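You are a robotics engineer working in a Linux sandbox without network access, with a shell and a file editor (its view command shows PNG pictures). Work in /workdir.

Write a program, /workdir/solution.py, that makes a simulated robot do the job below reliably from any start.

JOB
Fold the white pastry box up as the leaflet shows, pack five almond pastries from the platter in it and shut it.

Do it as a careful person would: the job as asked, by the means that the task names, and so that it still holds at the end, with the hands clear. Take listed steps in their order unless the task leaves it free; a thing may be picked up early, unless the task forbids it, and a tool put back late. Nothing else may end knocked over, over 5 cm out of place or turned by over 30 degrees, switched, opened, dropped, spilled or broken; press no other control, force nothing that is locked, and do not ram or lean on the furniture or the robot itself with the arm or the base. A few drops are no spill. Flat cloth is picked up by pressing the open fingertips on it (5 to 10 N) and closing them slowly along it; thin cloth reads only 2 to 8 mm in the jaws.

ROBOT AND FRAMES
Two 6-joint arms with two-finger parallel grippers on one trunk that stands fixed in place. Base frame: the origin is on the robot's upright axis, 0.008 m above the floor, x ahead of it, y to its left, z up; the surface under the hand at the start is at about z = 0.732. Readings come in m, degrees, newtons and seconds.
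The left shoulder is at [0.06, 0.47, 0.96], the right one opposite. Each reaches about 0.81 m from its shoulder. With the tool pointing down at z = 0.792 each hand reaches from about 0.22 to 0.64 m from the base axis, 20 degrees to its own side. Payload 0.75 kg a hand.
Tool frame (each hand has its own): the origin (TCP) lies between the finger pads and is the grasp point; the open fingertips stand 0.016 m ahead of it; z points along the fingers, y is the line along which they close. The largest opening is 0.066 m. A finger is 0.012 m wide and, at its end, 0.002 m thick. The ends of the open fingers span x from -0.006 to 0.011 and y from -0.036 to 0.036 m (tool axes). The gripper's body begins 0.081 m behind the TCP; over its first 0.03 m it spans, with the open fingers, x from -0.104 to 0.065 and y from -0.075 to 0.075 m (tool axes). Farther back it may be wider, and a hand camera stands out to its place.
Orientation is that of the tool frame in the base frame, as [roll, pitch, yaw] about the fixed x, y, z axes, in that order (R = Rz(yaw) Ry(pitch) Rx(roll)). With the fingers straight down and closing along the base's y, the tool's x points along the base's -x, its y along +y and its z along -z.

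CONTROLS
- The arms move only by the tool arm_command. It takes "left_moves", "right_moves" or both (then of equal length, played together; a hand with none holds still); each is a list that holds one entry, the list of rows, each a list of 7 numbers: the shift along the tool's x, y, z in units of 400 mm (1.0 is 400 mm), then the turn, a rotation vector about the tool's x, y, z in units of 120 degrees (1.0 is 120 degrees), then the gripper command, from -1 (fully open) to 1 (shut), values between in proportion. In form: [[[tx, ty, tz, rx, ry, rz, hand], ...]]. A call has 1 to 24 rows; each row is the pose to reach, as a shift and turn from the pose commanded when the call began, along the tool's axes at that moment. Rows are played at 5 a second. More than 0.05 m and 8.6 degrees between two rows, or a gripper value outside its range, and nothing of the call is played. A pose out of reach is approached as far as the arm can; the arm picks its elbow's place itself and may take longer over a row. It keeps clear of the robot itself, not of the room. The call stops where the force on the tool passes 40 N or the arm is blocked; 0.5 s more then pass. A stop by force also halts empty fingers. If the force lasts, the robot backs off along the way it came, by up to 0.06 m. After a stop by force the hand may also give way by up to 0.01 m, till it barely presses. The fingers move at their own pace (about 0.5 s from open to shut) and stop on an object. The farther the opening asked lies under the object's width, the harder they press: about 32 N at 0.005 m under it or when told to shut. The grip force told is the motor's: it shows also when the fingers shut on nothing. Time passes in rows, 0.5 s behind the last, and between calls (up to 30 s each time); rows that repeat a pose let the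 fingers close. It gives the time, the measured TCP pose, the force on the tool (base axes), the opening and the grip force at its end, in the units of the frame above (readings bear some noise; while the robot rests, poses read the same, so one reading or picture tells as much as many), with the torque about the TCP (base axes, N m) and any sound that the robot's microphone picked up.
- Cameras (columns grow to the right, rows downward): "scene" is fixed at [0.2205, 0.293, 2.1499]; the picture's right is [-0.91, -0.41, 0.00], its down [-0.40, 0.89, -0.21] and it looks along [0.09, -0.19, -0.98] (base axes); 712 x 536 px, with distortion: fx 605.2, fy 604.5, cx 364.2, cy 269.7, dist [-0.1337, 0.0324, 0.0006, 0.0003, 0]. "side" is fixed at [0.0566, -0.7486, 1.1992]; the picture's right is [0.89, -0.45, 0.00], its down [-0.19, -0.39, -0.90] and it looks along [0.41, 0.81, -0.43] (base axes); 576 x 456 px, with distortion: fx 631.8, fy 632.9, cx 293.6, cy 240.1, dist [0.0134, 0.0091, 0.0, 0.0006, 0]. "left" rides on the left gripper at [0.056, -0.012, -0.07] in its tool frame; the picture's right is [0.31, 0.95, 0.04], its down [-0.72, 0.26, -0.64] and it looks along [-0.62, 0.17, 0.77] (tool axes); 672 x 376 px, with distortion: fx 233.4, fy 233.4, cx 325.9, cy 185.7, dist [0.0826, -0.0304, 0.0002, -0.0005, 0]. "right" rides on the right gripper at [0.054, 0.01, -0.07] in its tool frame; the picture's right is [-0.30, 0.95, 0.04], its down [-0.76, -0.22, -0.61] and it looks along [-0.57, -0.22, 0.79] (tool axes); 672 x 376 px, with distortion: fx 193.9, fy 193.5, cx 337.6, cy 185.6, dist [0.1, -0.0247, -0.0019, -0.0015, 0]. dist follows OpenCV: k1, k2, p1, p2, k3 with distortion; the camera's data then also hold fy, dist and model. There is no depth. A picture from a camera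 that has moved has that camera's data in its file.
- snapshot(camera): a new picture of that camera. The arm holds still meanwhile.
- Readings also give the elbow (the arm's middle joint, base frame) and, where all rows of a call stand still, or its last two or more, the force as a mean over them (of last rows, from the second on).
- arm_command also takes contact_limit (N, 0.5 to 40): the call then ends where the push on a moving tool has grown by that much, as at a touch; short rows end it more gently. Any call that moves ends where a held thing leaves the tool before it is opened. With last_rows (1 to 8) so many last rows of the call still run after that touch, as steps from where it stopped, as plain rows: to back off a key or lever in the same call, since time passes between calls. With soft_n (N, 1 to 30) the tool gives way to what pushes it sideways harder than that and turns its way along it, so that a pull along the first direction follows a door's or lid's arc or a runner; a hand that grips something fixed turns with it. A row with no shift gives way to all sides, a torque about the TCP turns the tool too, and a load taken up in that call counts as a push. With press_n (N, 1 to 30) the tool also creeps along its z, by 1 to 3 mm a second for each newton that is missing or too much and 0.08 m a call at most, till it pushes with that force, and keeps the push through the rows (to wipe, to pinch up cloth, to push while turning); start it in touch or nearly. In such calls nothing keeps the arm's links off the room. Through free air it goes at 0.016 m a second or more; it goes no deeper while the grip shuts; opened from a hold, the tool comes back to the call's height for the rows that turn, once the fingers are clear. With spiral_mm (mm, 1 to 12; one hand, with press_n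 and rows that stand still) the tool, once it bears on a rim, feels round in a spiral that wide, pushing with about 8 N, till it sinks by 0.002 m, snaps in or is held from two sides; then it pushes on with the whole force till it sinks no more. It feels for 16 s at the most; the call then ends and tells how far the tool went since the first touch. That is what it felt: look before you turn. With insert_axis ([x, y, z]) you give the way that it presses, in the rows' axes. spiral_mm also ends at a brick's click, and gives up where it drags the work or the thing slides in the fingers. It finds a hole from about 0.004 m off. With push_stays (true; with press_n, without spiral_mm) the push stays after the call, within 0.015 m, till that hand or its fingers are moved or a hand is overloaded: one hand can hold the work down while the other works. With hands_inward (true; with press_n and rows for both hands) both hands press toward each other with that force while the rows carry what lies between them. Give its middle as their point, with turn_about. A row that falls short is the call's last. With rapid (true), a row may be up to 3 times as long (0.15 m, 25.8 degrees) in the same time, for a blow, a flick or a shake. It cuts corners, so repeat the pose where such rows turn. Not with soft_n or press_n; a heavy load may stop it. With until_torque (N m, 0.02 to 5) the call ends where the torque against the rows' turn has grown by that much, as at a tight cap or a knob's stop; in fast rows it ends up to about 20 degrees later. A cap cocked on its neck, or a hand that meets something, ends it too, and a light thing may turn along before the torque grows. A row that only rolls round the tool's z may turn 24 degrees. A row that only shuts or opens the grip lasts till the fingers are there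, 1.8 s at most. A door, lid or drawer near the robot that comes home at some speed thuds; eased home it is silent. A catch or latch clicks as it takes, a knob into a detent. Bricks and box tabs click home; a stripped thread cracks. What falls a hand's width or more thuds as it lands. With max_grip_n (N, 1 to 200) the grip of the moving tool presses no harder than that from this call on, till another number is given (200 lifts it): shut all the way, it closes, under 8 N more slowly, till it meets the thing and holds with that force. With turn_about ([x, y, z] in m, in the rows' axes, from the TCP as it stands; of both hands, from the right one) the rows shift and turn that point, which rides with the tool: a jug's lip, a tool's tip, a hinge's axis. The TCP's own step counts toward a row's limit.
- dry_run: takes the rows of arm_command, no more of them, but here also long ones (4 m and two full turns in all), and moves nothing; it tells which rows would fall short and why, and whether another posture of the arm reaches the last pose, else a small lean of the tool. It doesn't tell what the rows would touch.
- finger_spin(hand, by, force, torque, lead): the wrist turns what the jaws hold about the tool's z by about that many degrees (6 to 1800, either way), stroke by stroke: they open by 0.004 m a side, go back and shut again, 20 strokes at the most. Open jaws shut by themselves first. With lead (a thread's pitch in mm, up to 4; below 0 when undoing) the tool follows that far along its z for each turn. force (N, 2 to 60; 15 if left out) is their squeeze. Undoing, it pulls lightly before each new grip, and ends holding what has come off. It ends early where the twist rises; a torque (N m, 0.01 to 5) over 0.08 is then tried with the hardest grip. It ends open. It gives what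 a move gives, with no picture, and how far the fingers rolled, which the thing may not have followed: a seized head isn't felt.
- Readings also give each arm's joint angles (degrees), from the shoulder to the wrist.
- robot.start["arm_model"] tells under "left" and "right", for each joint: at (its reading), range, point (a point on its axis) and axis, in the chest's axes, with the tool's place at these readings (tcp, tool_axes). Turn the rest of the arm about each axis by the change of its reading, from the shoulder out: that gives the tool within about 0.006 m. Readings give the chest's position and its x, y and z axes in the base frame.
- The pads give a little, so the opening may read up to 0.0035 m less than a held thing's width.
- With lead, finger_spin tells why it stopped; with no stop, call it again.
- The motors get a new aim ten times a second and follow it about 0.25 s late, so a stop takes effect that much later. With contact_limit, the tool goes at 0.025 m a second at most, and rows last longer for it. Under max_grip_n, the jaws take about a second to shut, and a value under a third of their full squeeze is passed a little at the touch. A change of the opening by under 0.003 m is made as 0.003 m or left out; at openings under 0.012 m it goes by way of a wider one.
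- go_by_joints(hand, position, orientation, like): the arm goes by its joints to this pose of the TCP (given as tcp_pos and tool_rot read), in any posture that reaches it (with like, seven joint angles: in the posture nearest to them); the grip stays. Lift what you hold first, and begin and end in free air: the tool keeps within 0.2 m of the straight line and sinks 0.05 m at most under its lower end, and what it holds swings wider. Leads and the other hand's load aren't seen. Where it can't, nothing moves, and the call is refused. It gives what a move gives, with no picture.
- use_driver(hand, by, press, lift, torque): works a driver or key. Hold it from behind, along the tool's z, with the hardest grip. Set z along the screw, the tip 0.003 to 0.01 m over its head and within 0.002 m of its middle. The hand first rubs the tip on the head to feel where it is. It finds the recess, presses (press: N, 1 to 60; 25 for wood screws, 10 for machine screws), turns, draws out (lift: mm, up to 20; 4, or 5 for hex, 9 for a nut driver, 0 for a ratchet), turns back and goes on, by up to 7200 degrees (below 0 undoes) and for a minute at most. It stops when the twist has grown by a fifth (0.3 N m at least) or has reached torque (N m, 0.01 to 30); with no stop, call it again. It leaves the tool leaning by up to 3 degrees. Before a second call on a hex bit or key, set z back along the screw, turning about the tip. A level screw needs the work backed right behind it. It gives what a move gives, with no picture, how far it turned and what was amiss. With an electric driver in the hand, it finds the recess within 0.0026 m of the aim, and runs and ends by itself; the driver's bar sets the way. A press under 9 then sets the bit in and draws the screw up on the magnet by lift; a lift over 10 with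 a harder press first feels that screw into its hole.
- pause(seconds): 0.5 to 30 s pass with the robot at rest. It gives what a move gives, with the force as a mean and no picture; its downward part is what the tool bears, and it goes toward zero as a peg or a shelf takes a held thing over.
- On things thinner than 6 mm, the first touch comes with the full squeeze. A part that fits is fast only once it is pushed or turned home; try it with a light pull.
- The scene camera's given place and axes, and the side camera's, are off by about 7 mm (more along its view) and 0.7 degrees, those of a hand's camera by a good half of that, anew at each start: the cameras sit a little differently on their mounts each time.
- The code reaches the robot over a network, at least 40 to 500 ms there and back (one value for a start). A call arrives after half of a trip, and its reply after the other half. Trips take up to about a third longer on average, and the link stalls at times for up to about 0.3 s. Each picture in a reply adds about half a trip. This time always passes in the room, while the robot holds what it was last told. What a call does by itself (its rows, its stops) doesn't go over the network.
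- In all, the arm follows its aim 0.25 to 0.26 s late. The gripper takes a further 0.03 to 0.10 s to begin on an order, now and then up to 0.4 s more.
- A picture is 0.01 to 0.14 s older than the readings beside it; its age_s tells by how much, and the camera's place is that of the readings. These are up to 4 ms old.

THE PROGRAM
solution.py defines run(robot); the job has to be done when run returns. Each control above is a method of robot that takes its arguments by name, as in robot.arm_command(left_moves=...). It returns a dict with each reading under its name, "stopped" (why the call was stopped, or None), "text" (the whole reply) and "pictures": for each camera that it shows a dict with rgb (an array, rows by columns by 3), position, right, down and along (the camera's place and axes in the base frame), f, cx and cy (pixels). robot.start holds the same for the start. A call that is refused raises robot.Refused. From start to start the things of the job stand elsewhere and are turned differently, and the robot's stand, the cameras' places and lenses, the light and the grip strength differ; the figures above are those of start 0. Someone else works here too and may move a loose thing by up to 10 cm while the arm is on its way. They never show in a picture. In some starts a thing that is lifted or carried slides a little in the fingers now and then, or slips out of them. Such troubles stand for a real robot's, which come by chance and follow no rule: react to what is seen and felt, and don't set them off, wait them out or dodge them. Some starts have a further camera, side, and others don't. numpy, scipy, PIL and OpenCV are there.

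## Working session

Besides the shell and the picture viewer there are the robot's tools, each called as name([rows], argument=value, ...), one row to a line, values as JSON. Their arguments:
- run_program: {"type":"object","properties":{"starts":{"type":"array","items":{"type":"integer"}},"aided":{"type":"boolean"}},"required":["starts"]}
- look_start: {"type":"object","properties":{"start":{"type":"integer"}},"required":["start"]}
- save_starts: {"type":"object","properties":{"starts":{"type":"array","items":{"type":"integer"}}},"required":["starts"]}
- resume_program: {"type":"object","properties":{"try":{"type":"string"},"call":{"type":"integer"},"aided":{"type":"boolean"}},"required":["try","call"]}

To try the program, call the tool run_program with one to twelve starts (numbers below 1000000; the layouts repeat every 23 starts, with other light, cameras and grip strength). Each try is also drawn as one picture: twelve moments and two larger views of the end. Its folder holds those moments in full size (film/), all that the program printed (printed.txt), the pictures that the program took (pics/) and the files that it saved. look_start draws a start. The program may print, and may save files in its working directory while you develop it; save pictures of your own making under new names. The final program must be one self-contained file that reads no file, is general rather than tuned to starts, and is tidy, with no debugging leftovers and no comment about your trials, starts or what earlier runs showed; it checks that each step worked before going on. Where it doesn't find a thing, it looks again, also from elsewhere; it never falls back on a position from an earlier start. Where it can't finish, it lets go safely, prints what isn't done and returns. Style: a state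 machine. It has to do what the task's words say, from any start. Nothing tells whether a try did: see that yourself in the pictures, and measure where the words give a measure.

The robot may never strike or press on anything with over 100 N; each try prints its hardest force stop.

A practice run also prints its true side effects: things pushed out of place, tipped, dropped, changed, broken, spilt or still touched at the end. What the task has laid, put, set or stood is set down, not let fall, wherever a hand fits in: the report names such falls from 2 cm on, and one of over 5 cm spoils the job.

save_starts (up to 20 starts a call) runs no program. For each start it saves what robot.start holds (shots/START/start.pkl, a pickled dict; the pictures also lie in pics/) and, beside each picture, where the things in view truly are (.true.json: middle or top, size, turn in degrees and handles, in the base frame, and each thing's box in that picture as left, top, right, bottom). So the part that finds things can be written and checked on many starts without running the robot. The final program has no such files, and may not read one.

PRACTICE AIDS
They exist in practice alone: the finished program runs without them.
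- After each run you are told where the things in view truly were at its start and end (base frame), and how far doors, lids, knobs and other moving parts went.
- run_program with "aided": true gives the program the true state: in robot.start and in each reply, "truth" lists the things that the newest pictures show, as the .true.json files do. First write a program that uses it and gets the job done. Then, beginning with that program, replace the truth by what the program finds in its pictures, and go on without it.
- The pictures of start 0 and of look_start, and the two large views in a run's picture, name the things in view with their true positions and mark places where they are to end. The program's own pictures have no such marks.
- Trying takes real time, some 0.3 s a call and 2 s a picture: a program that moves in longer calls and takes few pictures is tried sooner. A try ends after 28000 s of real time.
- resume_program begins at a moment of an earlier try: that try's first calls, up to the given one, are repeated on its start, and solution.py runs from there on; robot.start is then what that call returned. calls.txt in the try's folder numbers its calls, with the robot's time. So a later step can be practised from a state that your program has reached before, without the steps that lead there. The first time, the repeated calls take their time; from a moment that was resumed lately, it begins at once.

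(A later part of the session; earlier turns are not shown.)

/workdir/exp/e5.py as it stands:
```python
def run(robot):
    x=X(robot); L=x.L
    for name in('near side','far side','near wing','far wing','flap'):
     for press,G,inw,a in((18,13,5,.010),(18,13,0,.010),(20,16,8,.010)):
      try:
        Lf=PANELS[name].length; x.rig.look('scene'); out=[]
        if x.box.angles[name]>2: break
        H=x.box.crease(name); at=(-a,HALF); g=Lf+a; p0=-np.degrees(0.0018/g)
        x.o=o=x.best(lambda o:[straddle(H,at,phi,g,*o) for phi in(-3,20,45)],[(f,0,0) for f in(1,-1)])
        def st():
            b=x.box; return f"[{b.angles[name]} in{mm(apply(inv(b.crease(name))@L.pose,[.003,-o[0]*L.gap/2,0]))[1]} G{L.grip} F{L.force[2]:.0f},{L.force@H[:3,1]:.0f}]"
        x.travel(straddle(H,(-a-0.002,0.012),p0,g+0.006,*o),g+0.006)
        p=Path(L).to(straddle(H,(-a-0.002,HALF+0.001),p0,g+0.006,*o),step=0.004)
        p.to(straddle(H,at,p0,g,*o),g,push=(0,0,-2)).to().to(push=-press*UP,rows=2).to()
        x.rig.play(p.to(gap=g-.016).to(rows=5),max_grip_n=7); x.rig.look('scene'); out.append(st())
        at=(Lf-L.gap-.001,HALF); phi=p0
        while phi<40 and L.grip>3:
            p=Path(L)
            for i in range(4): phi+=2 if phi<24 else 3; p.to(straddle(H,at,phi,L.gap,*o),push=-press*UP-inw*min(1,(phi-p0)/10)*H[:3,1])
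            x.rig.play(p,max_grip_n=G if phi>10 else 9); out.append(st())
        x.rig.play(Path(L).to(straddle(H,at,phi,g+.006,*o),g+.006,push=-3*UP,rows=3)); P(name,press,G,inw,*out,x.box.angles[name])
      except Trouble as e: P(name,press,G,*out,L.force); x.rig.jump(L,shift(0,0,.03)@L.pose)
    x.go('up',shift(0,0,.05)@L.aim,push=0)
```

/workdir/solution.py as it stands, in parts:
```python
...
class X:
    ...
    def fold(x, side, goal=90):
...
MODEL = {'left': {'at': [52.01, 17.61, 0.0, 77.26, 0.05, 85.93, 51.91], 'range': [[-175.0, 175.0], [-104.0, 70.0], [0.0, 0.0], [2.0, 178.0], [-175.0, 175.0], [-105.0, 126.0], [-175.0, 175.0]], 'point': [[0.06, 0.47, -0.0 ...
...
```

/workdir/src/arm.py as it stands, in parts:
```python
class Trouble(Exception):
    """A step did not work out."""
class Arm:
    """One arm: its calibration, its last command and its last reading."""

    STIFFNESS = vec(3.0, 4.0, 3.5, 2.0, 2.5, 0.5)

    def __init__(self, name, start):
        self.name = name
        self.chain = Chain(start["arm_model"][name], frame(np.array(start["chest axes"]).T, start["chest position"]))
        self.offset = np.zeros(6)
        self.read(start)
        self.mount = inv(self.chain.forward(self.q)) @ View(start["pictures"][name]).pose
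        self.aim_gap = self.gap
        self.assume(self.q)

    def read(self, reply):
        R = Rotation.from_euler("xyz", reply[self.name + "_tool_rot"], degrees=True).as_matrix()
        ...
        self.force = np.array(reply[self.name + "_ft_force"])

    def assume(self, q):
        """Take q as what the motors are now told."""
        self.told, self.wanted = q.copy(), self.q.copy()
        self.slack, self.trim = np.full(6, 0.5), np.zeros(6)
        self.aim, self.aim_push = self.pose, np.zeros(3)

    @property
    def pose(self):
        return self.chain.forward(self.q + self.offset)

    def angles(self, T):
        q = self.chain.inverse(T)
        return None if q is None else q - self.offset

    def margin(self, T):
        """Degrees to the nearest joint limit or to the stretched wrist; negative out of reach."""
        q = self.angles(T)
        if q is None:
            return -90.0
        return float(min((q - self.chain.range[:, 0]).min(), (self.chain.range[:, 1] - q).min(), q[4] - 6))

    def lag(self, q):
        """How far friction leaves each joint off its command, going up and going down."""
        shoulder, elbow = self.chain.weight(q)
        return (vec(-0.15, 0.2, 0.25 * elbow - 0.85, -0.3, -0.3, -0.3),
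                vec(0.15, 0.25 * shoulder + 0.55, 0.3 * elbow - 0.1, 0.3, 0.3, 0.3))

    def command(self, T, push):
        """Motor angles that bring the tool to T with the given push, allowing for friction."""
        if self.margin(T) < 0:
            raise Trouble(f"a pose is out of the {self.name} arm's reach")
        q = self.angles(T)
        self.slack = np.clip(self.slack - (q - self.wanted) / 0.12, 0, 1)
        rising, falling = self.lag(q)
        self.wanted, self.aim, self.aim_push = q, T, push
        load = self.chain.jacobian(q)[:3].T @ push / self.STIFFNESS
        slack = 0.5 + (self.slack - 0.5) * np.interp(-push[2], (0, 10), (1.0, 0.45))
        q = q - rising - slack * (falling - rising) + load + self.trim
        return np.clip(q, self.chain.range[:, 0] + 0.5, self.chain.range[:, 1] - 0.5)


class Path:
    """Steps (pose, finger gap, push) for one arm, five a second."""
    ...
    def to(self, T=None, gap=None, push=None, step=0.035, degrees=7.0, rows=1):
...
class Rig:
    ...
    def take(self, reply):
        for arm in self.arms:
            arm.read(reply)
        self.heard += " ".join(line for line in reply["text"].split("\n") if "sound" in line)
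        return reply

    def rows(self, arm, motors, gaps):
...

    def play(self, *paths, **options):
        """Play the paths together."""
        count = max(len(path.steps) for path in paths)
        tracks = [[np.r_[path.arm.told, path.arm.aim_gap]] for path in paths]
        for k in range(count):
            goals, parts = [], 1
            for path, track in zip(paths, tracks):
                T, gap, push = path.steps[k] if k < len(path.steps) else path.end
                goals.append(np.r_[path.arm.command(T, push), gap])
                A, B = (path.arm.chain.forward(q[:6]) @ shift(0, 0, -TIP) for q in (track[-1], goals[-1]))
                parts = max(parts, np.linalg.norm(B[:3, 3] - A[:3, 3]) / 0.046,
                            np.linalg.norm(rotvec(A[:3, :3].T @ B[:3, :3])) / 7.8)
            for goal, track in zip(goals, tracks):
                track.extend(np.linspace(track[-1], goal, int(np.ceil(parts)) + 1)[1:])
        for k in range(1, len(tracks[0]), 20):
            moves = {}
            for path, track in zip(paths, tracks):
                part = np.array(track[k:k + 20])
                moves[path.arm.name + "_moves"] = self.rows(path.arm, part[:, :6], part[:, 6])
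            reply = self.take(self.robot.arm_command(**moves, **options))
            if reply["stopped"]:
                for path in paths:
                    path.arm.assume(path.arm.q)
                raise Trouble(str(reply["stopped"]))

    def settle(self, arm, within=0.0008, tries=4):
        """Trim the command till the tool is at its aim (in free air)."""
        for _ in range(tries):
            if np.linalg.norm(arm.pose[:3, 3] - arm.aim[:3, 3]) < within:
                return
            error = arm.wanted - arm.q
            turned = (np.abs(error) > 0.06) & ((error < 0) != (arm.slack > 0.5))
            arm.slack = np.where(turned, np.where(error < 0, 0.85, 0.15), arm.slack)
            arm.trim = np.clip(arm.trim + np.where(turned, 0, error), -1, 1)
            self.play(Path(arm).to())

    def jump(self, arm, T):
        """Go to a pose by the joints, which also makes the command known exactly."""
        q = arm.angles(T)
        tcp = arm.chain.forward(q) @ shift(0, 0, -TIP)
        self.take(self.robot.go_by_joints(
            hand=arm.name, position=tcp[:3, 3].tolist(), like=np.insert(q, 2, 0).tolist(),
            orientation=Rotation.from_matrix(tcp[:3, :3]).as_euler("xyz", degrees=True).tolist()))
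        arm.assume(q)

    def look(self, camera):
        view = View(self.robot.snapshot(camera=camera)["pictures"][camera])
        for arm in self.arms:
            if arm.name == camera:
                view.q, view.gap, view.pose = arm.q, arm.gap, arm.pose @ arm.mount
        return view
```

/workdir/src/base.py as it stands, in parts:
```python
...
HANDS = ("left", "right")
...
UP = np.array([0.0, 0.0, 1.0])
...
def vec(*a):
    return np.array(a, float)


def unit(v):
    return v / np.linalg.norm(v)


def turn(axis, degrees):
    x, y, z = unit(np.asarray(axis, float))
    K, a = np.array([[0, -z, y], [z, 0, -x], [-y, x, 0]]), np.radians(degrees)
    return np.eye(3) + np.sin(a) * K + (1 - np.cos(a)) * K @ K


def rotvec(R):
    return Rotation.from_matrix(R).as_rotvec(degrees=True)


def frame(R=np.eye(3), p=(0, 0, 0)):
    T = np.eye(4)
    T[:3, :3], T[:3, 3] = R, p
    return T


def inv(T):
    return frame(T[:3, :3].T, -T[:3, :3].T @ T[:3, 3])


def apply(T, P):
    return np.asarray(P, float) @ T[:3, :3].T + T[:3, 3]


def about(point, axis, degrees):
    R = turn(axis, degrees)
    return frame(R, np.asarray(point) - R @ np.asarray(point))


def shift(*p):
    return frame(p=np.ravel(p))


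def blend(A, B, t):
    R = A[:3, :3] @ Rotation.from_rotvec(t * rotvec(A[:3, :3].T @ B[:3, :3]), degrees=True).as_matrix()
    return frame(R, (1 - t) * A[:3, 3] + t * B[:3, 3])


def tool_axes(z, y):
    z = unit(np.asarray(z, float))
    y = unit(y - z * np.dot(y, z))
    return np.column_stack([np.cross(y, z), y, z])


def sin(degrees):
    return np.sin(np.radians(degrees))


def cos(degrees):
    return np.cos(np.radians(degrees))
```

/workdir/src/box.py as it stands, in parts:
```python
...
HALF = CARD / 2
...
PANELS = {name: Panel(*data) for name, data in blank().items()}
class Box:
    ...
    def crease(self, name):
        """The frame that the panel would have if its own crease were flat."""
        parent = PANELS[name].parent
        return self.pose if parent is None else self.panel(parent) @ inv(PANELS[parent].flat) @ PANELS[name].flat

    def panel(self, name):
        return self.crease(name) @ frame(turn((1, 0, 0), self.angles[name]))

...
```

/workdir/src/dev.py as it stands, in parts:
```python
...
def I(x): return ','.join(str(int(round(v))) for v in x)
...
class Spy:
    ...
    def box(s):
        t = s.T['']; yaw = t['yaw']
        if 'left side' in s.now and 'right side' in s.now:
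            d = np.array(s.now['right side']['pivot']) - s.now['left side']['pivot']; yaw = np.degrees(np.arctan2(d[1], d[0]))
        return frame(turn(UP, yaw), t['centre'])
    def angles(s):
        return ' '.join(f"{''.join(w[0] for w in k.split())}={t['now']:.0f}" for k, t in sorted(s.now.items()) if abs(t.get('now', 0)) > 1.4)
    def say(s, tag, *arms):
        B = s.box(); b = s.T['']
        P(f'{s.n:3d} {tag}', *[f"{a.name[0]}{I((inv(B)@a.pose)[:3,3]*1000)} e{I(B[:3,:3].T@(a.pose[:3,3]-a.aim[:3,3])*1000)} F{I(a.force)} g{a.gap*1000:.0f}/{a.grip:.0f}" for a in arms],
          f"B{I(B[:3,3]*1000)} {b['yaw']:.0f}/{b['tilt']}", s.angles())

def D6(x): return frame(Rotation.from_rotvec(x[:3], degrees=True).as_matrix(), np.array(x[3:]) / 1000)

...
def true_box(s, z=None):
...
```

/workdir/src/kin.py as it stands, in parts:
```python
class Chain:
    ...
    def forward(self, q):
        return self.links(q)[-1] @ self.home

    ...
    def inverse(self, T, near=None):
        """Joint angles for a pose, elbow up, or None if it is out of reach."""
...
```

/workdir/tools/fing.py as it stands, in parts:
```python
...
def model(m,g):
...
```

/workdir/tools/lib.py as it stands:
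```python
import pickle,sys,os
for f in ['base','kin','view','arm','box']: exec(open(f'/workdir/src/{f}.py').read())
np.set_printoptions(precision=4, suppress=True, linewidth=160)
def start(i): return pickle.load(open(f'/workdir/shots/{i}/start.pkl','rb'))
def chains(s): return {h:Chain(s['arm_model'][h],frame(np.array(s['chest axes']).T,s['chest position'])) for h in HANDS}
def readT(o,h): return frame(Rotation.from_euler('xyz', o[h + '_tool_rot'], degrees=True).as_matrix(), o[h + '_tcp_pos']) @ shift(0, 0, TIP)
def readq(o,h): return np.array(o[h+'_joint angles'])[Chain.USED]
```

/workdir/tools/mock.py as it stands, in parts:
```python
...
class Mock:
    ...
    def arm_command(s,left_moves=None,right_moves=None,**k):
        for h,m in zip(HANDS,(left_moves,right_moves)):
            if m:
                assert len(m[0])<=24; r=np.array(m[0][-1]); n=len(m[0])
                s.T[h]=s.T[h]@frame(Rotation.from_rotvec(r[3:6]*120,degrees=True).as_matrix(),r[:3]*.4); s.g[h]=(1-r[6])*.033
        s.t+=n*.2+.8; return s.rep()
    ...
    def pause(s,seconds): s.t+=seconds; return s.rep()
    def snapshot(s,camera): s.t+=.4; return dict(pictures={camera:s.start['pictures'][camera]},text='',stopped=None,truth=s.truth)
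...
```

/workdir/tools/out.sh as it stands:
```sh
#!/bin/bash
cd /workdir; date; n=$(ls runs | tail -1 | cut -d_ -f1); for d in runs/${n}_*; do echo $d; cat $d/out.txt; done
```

```bash
cd /workdir && python3 - <<'E'
import re
s=open('src/arm.py').read()
s=s[:s.index('    def settle(self')]+s[s.index('    def jump(self'):]
s=s.replace('''        self.offset = np.zeros(6)
        self.read(start)''','''        self.offset, self.grasp = np.zeros(6), np.eye(4)
        self.read(start)''')
s=s.replace('''        self.aim, self.aim_push = self.pose, np.zeros(3)
''','''        self.aim, self.aim_push = self.tips, np.zeros(3)
''')
s=s[:s.index('    def angles(self, T)')]+'''    @property
    def tips(self):
        """The frame that the steps are planned in: between the fingertips, y closing, z going in."""
        return self.pose @ inv(self.grasp)

    def angles(self, T):
        q = self.chain.inverse(T)
        return None if q is None else q - self.offset

    def margin(self, q):
        """Degrees to the nearest joint limit or to a stretched elbow or wrist; negative out of reach."""
        if q is None:
            return -90.0
        return min((q - self.chain.range[:, 0]).min(), (self.chain.range[:, 1] - q).min(), q[4] - 8, q[2] - 22)

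    def balls(self, q, gap):
        """Balls (x, y, z, radius) that fill out the fingers (the first six), the hand and the forearm."""
        links = self.chain.links(q + self.offset)
        hand = self.HAND + np.outer([1, -1] * 3 + [0] * (len(self.HAND) - 6), (0, gap / 2, 0, 0))
        fore = np.linspace(apply(links[2], self.chain.points[2]), apply(links[4], self.chain.points[4]), 6)
        return np.r_[np.c_[apply(links[-1] @ self.chain.home, hand[:, :3]), hand[:, 3]], np.c_[fore, [0.045] * 6]]

'''+s[s.index('    def lag(self'):]
s=s.replace('''    STIFFNESS = vec(3.0, 4.0, 3.5, 2.0, 2.5, 0.5)
''','''    STIFFNESS = vec(3.0, 4.0, 3.5, 2.0, 2.5, 0.5)
    HAND = vec([3, 3, -8, 8], [3, -3, -8, 8], [1, 9, -34, 14], [1, -9, -34, 14], [0, 13, -66, 21], [0, -13, -66, 21],
               [0, -57, -114, 28], [0, -25, -117, 30], [0, 25, -117, 30], [0, 57, -114, 28], [55, 0, -94, 22],
               [-86, 0, -128, 33], [-48, 0, -138, 22], [0, 0, -150, 36], [0, 0, -190, 32]) / 1000
''')
s=s.replace('''        if self.margin(T) < 0:
            raise Trouble(f"a pose is out of the {self.name} arm's reach")
        q = self.angles(T)
''','''        q = self.angles(T @ self.grasp)
        if self.margin(q) < -4 or np.abs(q - self.wanted).max() > 90:
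            self.assume(self.told)
            raise Trouble(f"a pose is out of the {self.name} arm's reach")
''')
s=s.replace('''    def jump(self, arm, T):
        """Go to a pose by the joints, which also makes the command known exactly."""
        q = arm.angles(T)
''','''    def jump(self, arm, q):
        """Go straight to these joint angles, which also makes the command known exactly."""
''')
open('src/arm.py','w').write(s)
s=open('src/kin.py').read()
s=s[:s.index('    def margin(self')].rstrip()+'\n\n\n'
open('src/kin.py','w').write(s)
s=open('src/dev.py').read()
s=s.replace('(inv(B)@a.pose)','(inv(B)@a.tips)').replace('(a.pose[:3,3]-a.aim','(a.tips[:3,3]-a.aim')
s=s.replace('''return ' '.join(f"{''.join(w[0] for w in k.split())}={t['now']:.0f}" for k, t in sorted(s.now.items()) if abs(t.get('now', 0)) > 1.4)''',
'''last = s.__dict__.setdefault('last', {}); new = {k: t['now'] for k, t in sorted(s.T.items()) if abs(t.get('now', 0) - last.get(k, 0)) > 1.4}; last.update(new)
        return ' '.join(f"{''.join(w[0] for w in k.split())}={a:.0f}" for k, a in new.items())''')
s=s.replace('''f"B{I(B[:3,3]*1000)} {b['yaw']:.0f}/{b['tilt']}", s.angles())''','''bs * (bs != s.__dict__.get('bs')), s.angles()); s.bs = bs''').replace("B = s.box(); b = s.T['']","B = s.box(); b = s.T['']; bs = f\"B{I(B[:3,3]*1000)} {b['yaw']:.0f}/{b['tilt']}\"")
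open('src/dev.py','w').write(s)
E
cat > src/room.py <<'E'
def block(pose, low, high):
    return inv(pose), np.asarray(low, float), np.asarray(high, float)


def clearance(balls, blocks):
    """Least distance between balls (x, y, z, radius) and blocks."""
    least = 1.0
    for undo, low, high in blocks:
        P = apply(undo, balls[:, :3])
        out = np.maximum(low - P, P - high)
        least = min(least, (np.linalg.norm(np.maximum(out, 0), axis=1) + np.minimum(out.max(1), 0) - balls[:, 3]).min())
    return least


def grasp(flip, lean):
    """The tool's pose in the frame of a step: turned over or not, and leaning about the closing line."""
    return (shift(0, 0, -0.0049 * abs(sin(lean))) @ frame(turn((0, 1, 0), lean) @ turn(UP, 180 * flip))
            @ shift(-0.0033, 0, 0))


def between(frames):
    """The frames, with more of them where they lie far apart."""
    out = [frames[0]]
    for A, B in zip(frames, frames[1:]):
        count = int(max(np.linalg.norm(B[:3, 3] - A[:3, 3]) / 0.04, np.linalg.norm(rotvec(A[:3, :3].T @ B[:3, :3])) / 14))
        out += [blend(A, B, t) for t in np.arange(1, count + 1) / (count + 1)] + [B]
    return out


class Mover(Rig):
    """Brings the hands to their work without touching anything on the way."""

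    DECK = block(np.eye(4), (-0.3, -0.62, 0.6), (0.18, 0.62, 0.825))

    def __init__(self, robot):
        super().__init__(robot)
        self.box, self.table, self.things = None, 0.76, []

    def other(self, arm):
        return self.right if arm is self.left else self.left

    def ease(self, arm, postures, gap, box, fingers=False, beside=None):
        """How comfortable a run of postures is: 1 with ample room, below 0 if it can't be done.

        The fingers count against the box and the table only if `fingers` is set; `beside` is the other arm.
        """
        if any(q is None for q in postures) or np.abs(np.diff(postures, axis=0)).max(initial=0) > 70:
            return -9.0
        margin = min(arm.margin(q) for q in postures) / 10
        if margin < 0:
            return margin - 2
        balls = np.array([arm.balls(q, gap) for q in postures])
        body, balls = balls[:, 0 if fingers else 6:].reshape(-1, 4), balls.reshape(-1, 4)
        room = min(clearance(balls, [self.DECK] + self.things), (body[:, 2] - body[:, 3]).min() - self.table + 0.01,
                   clearance(body, box.blocks() if box else []) + 0.01)
        if beside is not None:
            apart = np.linalg.norm(balls[:, None, :3] - beside[:, :3], axis=2) - balls[:, 3:] - beside[:, 3]
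            room = min(room, apart.min() - 0.01)
        return min(1.0, margin, room / 0.015)

    def choose(self, arm, frames, gap, leans, box, beside=None):
        """The best way to hold the tool through these frames: (worth, ease, grasp)."""
        best, frames = (-99.0, -99.0, None), between(frames)
        for lean in sorted(leans, key=abs):
            for flip in (0, 1):
                if best[0] > 1 - abs(lean) / 150:
                    return best
                G = grasp(flip, lean)
                postures = [arm.angles(F @ G) for F in frames]
                ease = self.ease(arm, postures, gap, box, beside=beside)
                roll = abs(postures[0][5] - arm.q[5]) if ease > -9 else 0
                best = max(best, (ease - abs(lean) / 150 - roll / 4000, ease, G), key=lambda option: option[0])
        return best

    def aside(self, arm):
        other = self.other(arm)
        return other.balls(other.q, other.gap)

    def travel(self, arm, goal):
        """Go to these joint angles, by a detour if the straight way is not free."""
        beside, gap = self.aside(arm), max(arm.gap, arm.aim_gap)

        def raised(q, up, back):
            T = arm.chain.forward(q + arm.offset)
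            inward = unit((arm.chain.shoulder - T[:3, 3]) * (1, 1, 0))
            return arm.angles(shift(up * UP + back * inward) @ T)

        def ease(stops):
            if any(q is None for q in stops):
                return -9.0
            way = [q for a, b in zip(stops, stops[1:]) for q in np.linspace(a, b, int(np.abs(b - a).max() / 8) + 3)]
            return self.ease(arm, way or stops, gap, self.box, True, beside)

        enough, ways = min(0.9, ease([arm.q]), ease([goal])) - 0.05, []
        for rise in [None] + [(up, back) for up in (0.05, 0.11, 0.18) for back in (0, 0.06)]:
            middle = [raised(q, *rise) for q in (arm.q, goal)] if rise else []
            for stops in [middle[:1], middle[1:], middle][:1 + len(middle)]:
                ways.append((ease([arm.q, *stops, goal]), stops))
                if ways[-1][0] >= enough:
                    break
            if ways[-1][0] >= enough:
                break
        worth, stops = max(ways, key=lambda way: way[0])
        if worth < min(0, enough):
            raise Trouble(f"the {arm.name} arm has no free way")
        for q in stops + [goal]:
            self.jump(arm, q)

    def approach(self, arm, frames, gap, leans=(0,), above=0.06):
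        """Bring the hand over the first of the frames, held so that it can go through all of them."""
        hover = shift(above * UP) @ frames[0] if np.isscalar(above) else shift(above) @ frames[0]
        _, ease, G = self.choose(arm, [hover, *frames], gap, leans, self.box, self.aside(arm))
        if ease < 0:
            raise Trouble(f"the {arm.name} hand has no room for it ({ease:.1f})")
        self.travel(arm, arm.angles(shift(0.008 * UP) @ hover @ G))
        arm.grasp = G
        arm.aim = arm.tips
        self.play(Path(arm).to(hover, gap, rows=2))

    def withdraw(self, arm, gap=None, by=0.06):
        """Let go, take the load off and draw the fingers back."""
        back = unit(UP - arm.pose[:3, 2])
        path = Path(arm).to(gap=gap, push=0, rows=2).to()
        self.play(path.to(shift(0.008 * back) @ arm.aim, rows=2).to(shift(by * back) @ arm.aim, step=0.02))


E
python3 - <<'E'
s=open('/workdir/src/box.py').read()
s=s.rstrip()+'''

    def blocks(self):
        return [block(self.panel(name), panel.outline.min(0), panel.outline.max(0)) for name, panel in PANELS.items()]


'''
open('/workdir/src/box.py','w').write(s)
s=open('/workdir/exp/common.py').read()
open('/workdir/exp/model.py','w').write(s[s.index('MODEL = '):s.index('def run(robot)')])
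E
cp exp/common.py exp/common_old.py
cat > exp/common.py <<'E'
class X(Folder):
    def __init__(x, robot):
        x.s = Spy(robot)
        if 'arm_model' not in robot.start or 'left' not in robot.start.get('pictures', {}) or 'right' not in robot.start['pictures']:
            x.s.start = dict(robot.start); x.s.start['arm_model'] = MODEL
            x.s.start['pictures'] = {h: x.s.snapshot(camera=h)['pictures'][h] for h in HANDS}
        super().__init__(x.s); x.L = L = x.left; x.R = R = x.right
        L.offset = vec(0.62, 0.07, 0.14, -1.72, -0.26, 0.89); L.mount = D6([0.24, -0.54, -0.01, 1.56, 4.57, -2.75]) @ L.mount
        R.offset = vec(1.8, .3, -.3, -3.7, -.8, -4.2)
        for a in x.arms: x.jump(a, a.angles(shift(0, 0, .012) @ a.pose))
        x.table = .7399; x.see()
    def see(x):
        x.look('scene'); x.box = true_box(x.s, 0.7414); return x.box
    def note(x, tag, *arms): x.s.say(tag, *arms)
    def go(x, tag, *paths, **k): x.play(*paths, **k); x.note(tag, *[p.arm for p in paths])

def run(robot):
    try: main(X(robot))
    except Exception: P(traceback.format_exc()[-500:])
E
cat > tools/mx.sh <<'E'
#!/bin/bash
/workdir/tools/mk.sh src/base.py src/kin.py src/view.py src/arm.py src/box.py src/room.py src/fold.py src/dev.py exp/model.py exp/common.py "$@"
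E
cat > src/fold.py <<'E'
def straddle(H, inner, tilt, gap, along=0.0):
    """Fingers across a crease H: the inner fingertip at (y, z) = inner, the closing line raised by tilt."""
    y, z = vec(0, cos(tilt), sin(tilt)), vec(0, sin(tilt), -cos(tilt))
    return H @ frame(tool_axes(z, y), vec(along, *inner) + y * gap / 2)


def swung(H, degrees):
    """The motion that turns things about a crease."""
    return about(H[:3, 3], H[:3, 0], degrees)


def span(a, b, step):
    """From a (left out) to b in steps no longer than step."""
    return np.linspace(a, b, int(np.ceil(abs(b - a) / step - 1e-6)) + 1)[1:]


class Folder(Mover):
    """The folds of the box."""

    def lift_ear(self, name):
        """Press beside the crease with one finger and raise the ear's end with the other."""
        arm, H, length = self.left, self.box.crease(name), PANELS[name].length
        gap, inner, start, top = length + 0.005, (-0.005, HALF), -2.1, 46
        frames = [straddle(H, inner, tilt, gap) for tilt in (start, top)]
        self.approach(arm, frames, OPEN)
        path = Path(arm).to(straddle(H, (-0.006, 0.012), start, OPEN), step=0.02)
        path.to(straddle(H, (-0.006, HALF + 0.001), start, OPEN), step=0.004)
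        path.to(straddle(H, (-0.006, HALF), start, OPEN), push=-2 * UP).to().to(frames[0], gap).to()
        self.play(path.to(push=-13 * UP).to(gap=gap - 0.012).to(rows=5), max_grip_n=7)
        self.note('ear', arm)
        inner, path = (length - arm.gap - 0.001, HALF), Path(arm)
        for tilt in [*span(start, top, 3.5), *span(top, 24, 6)]:
            path.to(straddle(H, inner, tilt, arm.gap))
        self.play(path)
        self.note('lifted', arm)
        self.play(Path(arm).to(straddle(H, inner, 24, OPEN), OPEN, push=-3 * UP, rows=2), max_grip_n=200)
        self.note('open', arm)
        self.withdraw(arm)
        self.note('out', arm)

    def raise_by_ear(self, side, top=54):
        """Take the raised back ear across its width and turn the side up with it."""
        arm, H, width = self.left, self.box.crease(side + " side"), 0.0454
        along = apply(inv(H) @ self.box.panel(side + " back ear"), (0, 0.029, 0))[0]
        F = straddle(H, (0.0023, HALF), -1, width, along)
        self.approach(arm, [F, swung(H, top) @ F], OPEN, leans=(0, -10, 10, -20, 20))
        self.play(Path(arm).to(shift(0.012 * UP) @ F, step=0.02).to(shift(0.003 * UP) @ F, rows=2))
        self.note('over', arm)
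        path = Path(arm).to(gap=width + 0.002, rows=2).to(F, width - 0.015, push=-3 * UP, rows=3).to(rows=3)
        self.play(path, max_grip_n=22)
        self.note('grip', arm)
        path = Path(arm)
        for tilt in span(0, top, 3.5):
            path.to(swung(H, tilt) @ F, push=-8 * UP)
        self.play(path)
        self.note('top', arm)
        path = Path(arm)
        for tilt in span(top, top - 22, 6):
            path.to(swung(H, tilt) @ F, push=-3 * UP)
        self.play(path, max_grip_n=200)
        self.withdraw(arm, 0.06)
        self.note('out', arm)

    def bend(self, name, angle, goal, along=0.0, steepest=48):
        """Bend a half-raised wall, now at angle, on to goal: one stroke, as far as the hand can tilt."""
        arm, H, length, inner = self.left, self.box.crease(name), PANELS[name].length, (-0.003, HALF)

        def reach(angle, tilt):
            return max(0.003, 0.003 * cos(tilt) - HALF * sin(tilt) + length * cos(angle - tilt)
                       + (HALF - 0.096 * length) * sin(angle - tilt))

        wide = min(OPEN, reach(angle, 0) + 0.018)
        path = Path(arm).to(straddle(H, (-0.005, 0.006), 0, wide, along), wide, step=0.02)
        gap = reach(angle, 0)
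        path.to(straddle(H, inner, 0, gap + 0.002, along), gap + 0.002, push=-3 * UP, rows=3)
        self.play(path.to(gap=max(0, gap - 0.007), push=-12 * UP).to(rows=2))
        self.note('take', arm)
        tilt = 0
        for _ in range(16):
            options = np.arange(tilt, tilt + 86)
            angle = options[np.argmin([abs(reach(a, tilt) - arm.gap - 0.00012 * arm.grip) for a in options])]
            if angle >= goal - 1 or tilt >= steepest:
                break
            if arm.grip > 9 or arm.gap < 0.005:
                tilt = min(steepest, tilt + 16, tilt + goal - angle)
            self.play(Path(arm).to(straddle(H, inner, tilt, arm.gap, along), max(0, arm.gap - 0.007), degrees=4))
            self.note(f'{tilt} was {angle}', arm)
        path = Path(arm)
        for back in span(tilt, max(0, tilt - 24), 6):
            path.to(straddle(H, inner, back, arm.gap, along))
        wide = min(OPEN, arm.gap + 0.018)
        self.play(path.to(straddle(H, (-0.005, 0.004), max(0, tilt - 24), wide, along), wide, push=0, rows=3))
        self.note('let', arm)

    def fold_side(self, side):
        name = side + " side"
        self.lift_ear(side + " back ear")
        self.see()
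        self.raise_by_ear(side)
        H = self.see().crease(name)
        self.approach(self.left, [straddle(H, (-0.003, HALF), tilt, gap) for tilt, gap in ((0, 0.06), (48, 0.04), (30, 0.003))],
                      OPEN, leans=(0, -10, 10, -20, 20))
        for _ in range(3):
            if self.box.angles[name] < 83:
                self.bend(name, self.box.angles[name], 112)
                self.see()
        self.withdraw(self.left, by=0.07)


E
cat > exp/e4.py <<'E'
def main(x):
    for n in('near','far'): x.fold_side(n); x.see()
    x.look('side')
E
tools/mx.sh exp/e4.py; time python3 tools/mock.py; tail -5 /tmp/mock/out.txt
```

```text
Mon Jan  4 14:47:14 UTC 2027
mock ok 64 calls 143 s
 70 take l133,-2,2 e-2,0,0 F0,0,10 g46/10  
 71 16 was 24 l126,0,6 e-4,2,-2 F0,0,10 g39/10  
 72 32 was 54 l119,1,9 e-5,3,-3 F0,0,10 g32/10  
 73 48 was 80 l110,4,0 e-9,5,-13 F0,0,10 g25/10  
 74 let l132,-4,23 e6,-3,10 F0,0,10 g43/10  
real	0m0.910s
user	0m0.991s
sys	0m0.049s
```

run_program(starts=[2], aided=true)

```text
start 2: the program ran to its end; ended at 55 s after 26 calls; force stops 1, the hardest at 40 N; side effects: pillow box left side is still touched; picture: runs/021_start2/film.png
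truly, at the start (base frame, m): white pastry box middle [0.411, 0.2, 0.741], turned 0.0 degrees; almond pastry middle [0.442, -0.242, 0.756], turned -24.0 degrees; white pastry box inside top [0.411, 0.201, 0.743], turned 0.0 degrees; almond pastry middle [0.414, -0.311, 0.756], turned 137.0 degrees; almond pastry middle [0.486, -0.195, 0.756], turned -28.0 degrees; almond pastry middle [0.548, -0.107, 0.756], turned -23.0 degrees; almond pastry middle [0.532, -0.158, 0.756], turned 157.0 degrees; white pastry box left front ear middle [0.274, 0.083, 0.741], turned to -0.0 degrees (shut 90.0, open 0.0); white pastry box front wall middle [0.41, 0.083, 0.741], turned to -0.0 degrees (shut 90.0, open 0.0); white pastry box wall top middle [0.41, 0.055, 0.741], turned to -0.0 degrees (shut 90.0, open 0.0); white pastry box left side middle [0.275, 0.201, 0.741], turned to 0.0 degrees (shut 90.0, open 0.0); white pastry box inner wall middle [0.41, 0.028, 0.741], turned to -0.0 degrees (shut 90.0, open 0.0); platter middle [0.49, -0.202, 0.745], turned 145.0 degrees; white pastry box left back ear middle [0.276, 0.316, 0.741], turned to 0.0 degrees (shut 90.0, open 0.0); white pastry box back wall middle [0.412, 0.316, 0.741], turned to -0.0 degrees (shut 90.0, open 0.0); white pastry box right front ear middle [0.546, 0.081, 0.741], turned to -0.0 degrees (shut 90.0, open 0.0)
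truly, at the end (base frame, m): white pastry box middle [0.422, 0.194, 0.741], turned 0.0 degrees; almond pastry middle [0.442, -0.242, 0.756], turned -24.0 degrees; white pastry box inside top [0.422, 0.196, 0.743], turned 0.0 degrees; almond pastry middle [0.414, -0.311, 0.756], turned 137.0 degrees; almond pastry middle [0.486, -0.195, 0.756], turned -28.0 degrees; almond pastry middle [0.548, -0.107, 0.756], turned -23.0 degrees; almond pastry middle [0.532, -0.158, 0.756], turned 157.0 degrees; white pastry box left side middle [0.29, 0.194, 0.755], turned to 33.8 degrees (shut 90.0, open 0.0); white pastry box left back ear middle [0.294, 0.309, 0.761], turned to 13.9 degrees (shut 90.0, open 0.0); white pastry box left front ear middle [0.291, 0.077, 0.755], turned to 0.0 degrees (shut 90.0, open 0.0); white pastry box back wall middle [0.422, 0.311, 0.741], turned to -0.0 degrees (shut 90.0, open 0.0); white pastry box front wall middle [0.422, 0.078, 0.741], turned to -0.0 degrees (shut 90.0, open 0.0); white pastry box wall top middle [0.423, 0.05, 0.741], turned to 0.0 degrees (shut 90.0, open 0.0); white pastry box inner wall middle [0.423, 0.023, 0.741], turned to -0.0 degrees (shut 90.0, open 0.0); white pastry box left lid wing middle [0.296, 0.425, 0.741], turned to 0.1 degrees (shut 90.0, open 0.0); white pastry box lid middle [0.422, 0.422, 0.741], turned to -0.0 degrees (shut 90.0, open 0.0)
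truly, parts that move: white pastry box left front ear turns from 90 (shut) to 0 (open) degrees: -0 at the start, -0 to -0 on the way, 0 at the end; white pastry box front wall turns from 90 (shut) to 0 (open) degrees: -0 at the start, -0 to -0 on the way, -0 at the end; white pastry box wall top turns from 90 (shut) to 0 (open) degrees: -0 at the start, -0 to -0 on the way, 0 at the end; white pastry box left side turns from 90 (shut) to 0 (open) degrees: 0 at the start, 0 to 72.1 on the way, 33.8 at the end; white pastry box inner wall turns from 90 (shut) to 0 (open) degrees: -0 at the start, -0 to -0 on the way, -0 at the end; white pastry box left back ear turns from 90 (shut) to 0 (open) degrees: 0 at the start, 0 to 26.4 on the way, 13.9 at the end; white pastry box back wall turns from 90 (shut) to 0 (open) degrees: -0 at the start, -0 to 0.2 on the way, -0 at the end; white pastry box right front ear turns from 90 (shut) to 0 (open) degrees: -0 at the start, -0 to -0 on the way, -0 at the end
```

```bash
cd /workdir && tools/out.sh
```

```text
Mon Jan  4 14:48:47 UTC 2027
runs/021_start2
  6 ear l-138,116,0 e-2,1,0 F-2,2,11 g60/6 B411,200,741 0/0 
  7 lifted l-138,115,14 e-2,4,0 F3,-3,11 g53/7  lbe=26
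  8 open l-138,120,16 e-1,3,0 F5,-4,0 g65/0 B412,198,741 0/0 lbe=5
  9 out l-139,105,72 e-1,1,-2 F0,1,-8 g66/0 B413,197,741 0/0 lbe=13
 13 over l-139,116,5 e-1,1,1 F2,-2,5 g66/0  
 14 grip l-138,117,2 e-1,1,1 F1,0,9 g42/22 B412,197,741 0/0 lbe=10
 15 top l-127,117,20 e-1,1,-1 F-9,3,9 g42/22 B413,196,742 0/0 lbe=6 ls=52
 17 out l-123,118,71 e0,1,-1 F-1,-1,-7 g60/0 B419,195,741 0/0 lbe=14 ls=24
 21 take l-136,2,3 e-2,1,1 F-3,0,17 g41/2 B420,194,741 0/0 
 22 0 was 37 l-136,2,3 e-6,1,1 F-11,5,16 g40/16  
 23 16 was 34 l-134,2,9 e-5,1,2 F-12,8,17 g40/16  ls=39
 24 32 was 49 l-131,1,15 e-4,1,2 F-11,6,19 g40/16  ls=55
 25 48 was 64 l-126,1,21 e-3,1,4 F-12,8,20 g38/10  ls=72
   ! 26 stopped in row 6 (left hand): the force on the tool passed its limit at 40 N (the readings are from after the stop); the commanded pose is now the measured one
n.py", line 651, in bend
    self.play(path.to(straddle(H, (-0.005, 0.004), max(0, tilt - 24), wide, along), wide, push=0, rows=3))
    ~~~~~~~~~^^^^^^^^^^^^^^^^^^^^^^^^^^^^^^^^^^^^^^^^^^^^^^^^^^^^^^^^^^^^^^^^^^^^^^^^^^^^^^^^^^^^^^^^^^^^^
  File "solution.py", line 344, in play
    raise Trouble(str(reply["stopped"]))
<run_path>.Trouble: stopped in row 6 (left hand): the force on the tool passed its limit at 40 N (the readings are from after the stop); the commanded pose is now the measured one
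```

```bash
cd /workdir && python3 - <<'E'
s=open('src/fold.py').read()
s=s[:s.index('    def bend(self')]+'''    def bend(self, name, goal, along=0.0, steepest=48):
        """One stroke on a half-raised wall: lever it up if it is low, else squeeze it upright and tip it to goal."""
        arm, H, length, angle = self.left, self.box.crease(name), PANELS[name].length, self.box.angles[name]
        inset = 0.005 if angle < 40 else 0.0035

        def reach(angle, tilt):
            return (inset * cos(tilt) - HALF * sin(tilt) + length * cos(angle - tilt)
                    + (HALF - 0.096 * length) * sin(angle - tilt))

        def at(tilt, gap, height=HALF, more=0.0):
            return straddle(H, (-inset - more, height), tilt, gap, along)

        gap = max(0.004, reach(angle, 0))
        wide = min(OPEN, gap + 0.018)
        path = Path(arm).to(at(0, wide, 0.008, 0.003), wide, step=0.02)
        path.to(at(0, gap, 0.004, 0.002), gap, rows=3).to()
        path.to(at(0, gap, more=0.002), push=-8 * UP, rows=2).to(gap=max(0, gap - 0.01)).to()
        if angle < 40:
            top = steepest
            for tilt in span(0, top, 4.5):
                gap = reach(angle + tilt, tilt)
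                path.to(at(tilt, gap, more=0.002), gap - 0.01)
        else:
            top = goal - 83
            for gap in span(gap, 0.004, 0.0035):
                path.to(at(0, gap), max(0, gap - 0.012))
            path.to(gap=0, push=-5 * UP)
            for tilt in span(0, top, 4.5):
                path.to(at(tilt, gap))
        self.play(path)
        self.note('top', arm)
        path, gap = Path(arm), arm.gap + 0.002
        for tilt in span(top, top - 21, 6):
            path.to(at(tilt, gap), push=-3 * UP)
        wide = min(OPEN, gap + 0.016)
        self.play(path.to(gap=gap + 0.004, push=0, rows=2).to(at(top - 21, wide, 0.007, 0.004), wide, rows=2))
        self.note('let', arm)

'''+s[s.index('    def fold_side(self'):]
s=s.replace("self.bend(name, self.box.angles[name], 112)","self.bend(name, 114)")
s=s.replace("        self.note('ear', arm)\n","").replace("        self.note('open', arm)\n","").replace("        self.note('over', arm)\n","")
open('src/fold.py','w').write(s)
E
cat > exp/e4.py <<'E'
def twist(x,name,goal=118):
    L=x.L; H=x.see().crease(name); th=x.box.angles[name]; s=np.sign(H[2,0])
    F=lambda a: H@frame(turn((1,0,0),a))@frame(tool_axes((-s,0,0),vec(0,0,1)),(-s*.008,.033,0))
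    x.approach(L,[F(th),F(60),F(goal)],.025,leans=(0,15,-15,30,-30))
    x.go('pinch',Path(L).to(F(th),step=.02).to(gap=0,rows=3).to(push=-12*UP)); p=Path(L)
    for a in span(th,goal,6): p.to(F(a))
    x.go('twist',p); p=Path(L)
    for a in span(goal,92,6): p.to(F(a))
    x.play(p); x.withdraw(L,.02); x.see(); x.note('out')
def main(x):
    for n in('near','far'): x.fold_side(n); x.see()
    x.look('side')
    twist(x,'near back ear'); twist(x,'far back ear')
E
tools/mx.sh exp/e4.py; python3 tools/mock.py; tail -3 /tmp/mock/out.txt
```

```text
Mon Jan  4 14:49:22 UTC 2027
mock ok 52 calls 135 s
    raise LinAlgError("SVD did not converge")
numpy.linalg.LinAlgError: SVD did not converge
/workdir/solution.py:18: RuntimeWarning: invalid value encountered in divide
  return v / np.linalg.norm(v)
numpy/linalg/_linalg.py:2431: RuntimeWarning: invalid value encountered in det
  r = _umath_linalg.det(a, signature=signature)
```

run_program(starts=[2], aided=true)

```text
start 2: the program ran to its end; ended at 58 s after 25 calls; force stops 0; side effects: pillow box is still touched; pillow box left side is still touched; picture: runs/022_start2/film.png
truly, at the start (base frame, m): white pastry box middle [0.411, 0.2, 0.741], turned 0.0 degrees; almond pastry middle [0.442, -0.242, 0.756], turned -24.0 degrees; white pastry box inside top [0.411, 0.201, 0.743], turned 0.0 degrees; almond pastry middle [0.414, -0.311, 0.756], turned 137.0 degrees; almond pastry middle [0.486, -0.195, 0.756], turned -28.0 degrees; almond pastry middle [0.548, -0.107, 0.756], turned -23.0 degrees; almond pastry middle [0.532, -0.158, 0.756], turned 157.0 degrees; white pastry box left front ear middle [0.274, 0.083, 0.741], turned to -0.0 degrees (shut 90.0, open 0.0); white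 pastry box front wall middle [0.41, 0.083, 0.741], turned to -0.0 degrees (shut 90.0, open 0.0); white pastry box wall top middle [0.41, 0.055, 0.741], turned to -0.0 degrees (shut 90.0, open 0.0); white pastry box left side middle [0.275, 0.201, 0.741], turned to 0.0 degrees (shut 90.0, open 0.0); white pastry box inner wall middle [0.41, 0.028, 0.741], turned to -0.0 degrees (shut 90.0, open 0.0); platter middle [0.49, -0.202, 0.745], turned 145.0 degrees; white pastry box left back ear middle [0.276, 0.316, 0.741], turned to 0.0 degrees (shut 90.0, open 0.0); white pastry box back wall middle [0.412, 0.316, 0.741], turned to -0.0 degrees (shut 90.0, open 0.0); white pastry box right front ear middle [0.546, 0.081, 0.741], turned to -0.0 degrees (shut 90.0, open 0.0)
truly, at the end (base frame, m): white pastry box middle [0.428, 0.196, 0.741], turned 1.0 degrees; almond pastry middle [0.442, -0.242, 0.756], turned -24.0 degrees; white pastry box inside top [0.428, 0.198, 0.743], turned 1.0 degrees; almond pastry middle [0.414, -0.311, 0.756], turned 137.0 degrees; almond pastry middle [0.486, -0.195, 0.756], turned -28.0 degrees; almond pastry middle [0.548, -0.107, 0.756], turned -23.0 degrees; almond pastry middle [0.532, -0.158, 0.756], turned 157.0 degrees; white pastry box left side middle [0.3, 0.195, 0.76], turned to 48.1 degrees (shut 90.0, open 0.0); white pastry box left back ear middle [0.306, 0.309, 0.765], turned to 18.3 degrees (shut 90.0, open 0.0); white pastry box left front ear middle [0.302, 0.077, 0.76], turned to -0.0 degrees (shut 90.0, open 0.0); white pastry box back wall middle [0.427, 0.312, 0.741], turned to 0.0 degrees (shut 90.0, open 0.0); white pastry box front wall middle [0.43, 0.08, 0.741], turned to 0.0 degrees (shut 90.0, open 0.0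); white pastry box wall top middle [0.43, 0.052, 0.741], turned to -0.0 degrees (shut 90.0, open 0.0); white pastry box inner wall middle [0.43, 0.024, 0.741], turned to -0.0 degrees (shut 90.0, open 0.0); white pastry box left lid wing middle [0.3, 0.425, 0.741], turned to 0.1 degrees (shut 90.0, open 0.0); white pastry box lid middle [0.426, 0.423, 0.741], turned to -0.0 degrees (shut 90.0, open 0.0)
truly, parts that move: white pastry box left front ear turns from 90 (shut) to 0 (open) degrees: -0 at the start, -0 to -0 on the way, -0 at the end; white pastry box front wall turns from 90 (shut) to 0 (open) degrees: -0 at the start, -0 to -0 on the way, 0 at the end; white pastry box wall top turns from 90 (shut) to 0 (open) degrees: -0 at the start, -0 to -0 on the way, -0 at the end; white pastry box left side turns from 90 (shut) to 0 (open) degrees: 0 at the start, -0.1 to 74.5 on the way, 48.1 at the end; white pastry box inner wall turns from 90 (shut) to 0 (open) degrees: -0 at the start, -0 to -0 on the way, -0 at the end; white pastry box left back ear turns from 90 (shut) to 0 (open) degrees: 0 at the start, 0 to 26.9 on the way, 18.3 at the end; white pastry box back wall turns from 90 (shut) to 0 (open) degrees: -0 at the start, -0 to 0.3 on the way, 0 at the end; white pastry box right front ear turns from 90 (shut) to 0 (open) degrees: -0 at the start, -0 to -0 on the way, -0 at the end
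```

```bash
cd /workdir && tools/out.sh
```

```text
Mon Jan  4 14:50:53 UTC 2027
runs/022_start2
  7 lifted l-138,115,14 e-2,4,0 F3,-3,10 g53/6 B411,200,741 0/0 lbe=27
  9 out l-138,104,73 e-1,1,-1 F0,1,-8 g66/0 B412,198,741 0/0 lbe=17
 14 grip l-137,118,3 e-1,2,1 F1,1,10 g42/22  lbe=14
 15 top l-127,118,20 e-1,1,0 F-9,4,10 g42/22 B412,197,742 0/0 lbe=11 ls=53
 17 out l-124,116,71 e0,1,-1 F0,-1,-7 g60/0 B418,196,741 -1/0 lbe=18 ls=24
 22 top l-125,2,20 e0,1,1 F-9,6,10 g38/6 B423,196,741 0/0 ls=74
 23 let l-137,2,19 e-1,1,-1 F8,-5,-8 g56/0 B427,196,741 0/0 ls=37
   ! 25 stopped in row 12 (left hand): the held thing left the tool; the commanded pose is now the measured one
n.py", line 754, in main
    for n in('near','far'): x.fold_side(n); x.see()
                            ~~~~~~~~~~~^^^
  File "solution.py", line 668, in fold_side
    self.bend(name, 114)
    ~~~~~~~~~^^^^^^^^^^^
  File "solution.py", line 649, in bend
    self.play(path)
    ~~~~~~~~~^^^^^^
  File "solution.py", line 344, in play
    raise Trouble(str(reply["stopped"]))
<run_path>.Trouble: stopped in row 12 (left hand): the held thing left the tool; the commanded pose is now the measured one
```

```bash
cd /workdir && python3 - <<'E'
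s=open('src/arm.py').read()
a=s.index('        for k in range(1, len(tracks[0]), 20):'); b=s.index('    def jump(self')
s=s[:a]+'''        k = 1
        while k < len(tracks[0]):
            moves = {}
            for path, track in zip(paths, tracks):
                part = np.array(track[k:k + 24])
                moves[path.arm.name + "_moves"] = self.rows(path.arm, part[:, :6], part[:, 6])
            reply = self.take(self.robot.arm_command(**moves, **options))
            if not reply["stopped"]:
                k += 24
            elif sliding and "left the tool" in reply["text"]:
                row = re.search(r"in row (\\d+)", reply["text"])
                k += int(row.group(1)) if row else 24
                for path in paths:
                    path.arm.told = path.arm.q
            else:
                for path in paths:
                    path.arm.assume(path.arm.q)
                raise Trouble(str(reply["stopped"]))

'''+s[b:]
s=s.replace('''    def play(self, *paths, **options):
        """Play the paths together."""''','''    def play(self, *paths, sliding=True, **options):
        """Play the paths together; with `sliding`, what is between the fingers may give way."""''')
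open('src/arm.py','w').write(s)
s=open('src/base.py').read(); open('src/base.py','w').write('import re\n\n'+s)
s=open('exp/common.py').read(); open('exp/common.py','w').write(s.replace("x.look('scene'); x.box","x.take(x.s.pause(seconds=1)); x.look('scene'); x.box"))
E
tools/mx.sh exp/e4.py; python3 tools/mock.py 2>&1 | tail -1
```

```text
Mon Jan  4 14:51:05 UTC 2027
mock ok 60 calls 144 s
```

run_program(starts=[2], aided=true)

```text
start 2: the program ran to its end; ended at 87 s after 38 calls; force stops 0; side effects: none; picture: runs/023_start2/film.png
truly, at the start (base frame, m): white pastry box middle [0.411, 0.2, 0.741], turned 0.0 degrees; almond pastry middle [0.442, -0.242, 0.756], turned -24.0 degrees; white pastry box inside top [0.411, 0.201, 0.743], turned 0.0 degrees; almond pastry middle [0.414, -0.311, 0.756], turned 137.0 degrees; almond pastry middle [0.486, -0.195, 0.756], turned -28.0 degrees; almond pastry middle [0.548, -0.107, 0.756], turned -23.0 degrees; almond pastry middle [0.532, -0.158, 0.756], turned 157.0 degrees; white pastry box left front ear middle [0.274, 0.083, 0.741], turned to -0.0 degrees (shut 90.0, open 0.0); white pastry box front wall middle [0.41, 0.083, 0.741], turned to -0.0 degrees (shut 90.0, open 0.0); white pastry box wall top middle [0.41, 0.055, 0.741], turned to -0.0 degrees (shut 90.0, open 0.0); white pastry box left side middle [0.275, 0.201, 0.741], turned to 0.0 degrees (shut 90.0, open 0.0); white pastry box inner wall middle [0.41, 0.028, 0.741], turned to -0.0 degrees (shut 90.0, open 0.0); platter middle [0.49, -0.202, 0.745], turned 145.0 degrees; white pastry box left back ear middle [0.276, 0.316, 0.741], turned to 0.0 degrees (shut 90.0, open 0.0); white pastry box back wall middle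 [0.412, 0.316, 0.741], turned to -0.0 degrees (shut 90.0, open 0.0); white pastry box right front ear middle [0.546, 0.081, 0.741], turned to -0.0 degrees (shut 90.0, open 0.0)
truly, at the end (base frame, m): white pastry box middle [0.453, 0.199, 0.741], turned 3.0 degrees; almond pastry middle [0.442, -0.242, 0.756], turned -24.0 degrees; white pastry box inside top [0.453, 0.201, 0.743], turned 3.0 degrees; almond pastry middle [0.414, -0.311, 0.756], turned 137.0 degrees; almond pastry middle [0.486, -0.195, 0.756], turned -28.0 degrees; almond pastry middle [0.548, -0.107, 0.756], turned -23.0 degrees; almond pastry middle [0.532, -0.158, 0.756], turned 157.0 degrees; white pastry box left side middle [0.317, 0.192, 0.741], turned to 0.0 degrees (shut 90.0, open 0.0); white pastry box left back ear middle [0.311, 0.308, 0.743], turned to 3.2 degrees (shut 90.0, open 0.0); white pastry box left front ear middle [0.323, 0.075, 0.741], turned to 0.0 degrees (shut 90.0, open 0.0); white pastry box back wall middle [0.447, 0.315, 0.741], turned to -0.0 degrees (shut 90.0, open 0.0); white pastry box front wall middle [0.459, 0.083, 0.741], turned to 0.0 degrees (shut 90.0, open 0.0); white pastry box wall top middle [0.461, 0.055, 0.741], turned to 0.0 degrees (shut 90.0, open 0.0); white pastry box inner wall middle [0.462, 0.028, 0.741], turned to 0.0 degrees (shut 90.0, open 0.0); white pastry box left lid wing middle [0.315, 0.423, 0.741], turned to 0.1 degrees (shut 90.0, open 0.0); white pastry box lid middle [0.441, 0.426, 0.741], turned to 0.0 degrees (shut 90.0, open 0.0)
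truly, parts that move: white pastry box left front ear turns from 90 (shut) to 0 (open) degrees: -0 at the start, -0 to -0 on the way, 0 at the end; white pastry box front wall turns from 90 (shut) to 0 (open) degrees: -0 at the start, -0 to -0 on the way, 0 at the end; white pastry box wall top turns from 90 (shut) to 0 (open) degrees: -0 at the start, -0 to -0 on the way, 0 at the end; white pastry box left side turns from 90 (shut) to 0 (open) degrees: 0 at the start, 0 to 0 on the way, 0 at the end; white pastry box inner wall turns from 90 (shut) to 0 (open) degrees: -0 at the start, -0 to -0 on the way, 0 at the end; white pastry box left back ear turns from 90 (shut) to 0 (open) degrees: 0 at the start, 0 to 3.2 on the way, 3.2 at the end; white pastry box back wall turns from 90 (shut) to 0 (open) degrees: -0 at the start, -0 to -0 on the way, -0 at the end; white pastry box right front ear turns from 90 (shut) to 0 (open) degrees: -0 at the start, -0 to -0 on the way, -0 at the end
```

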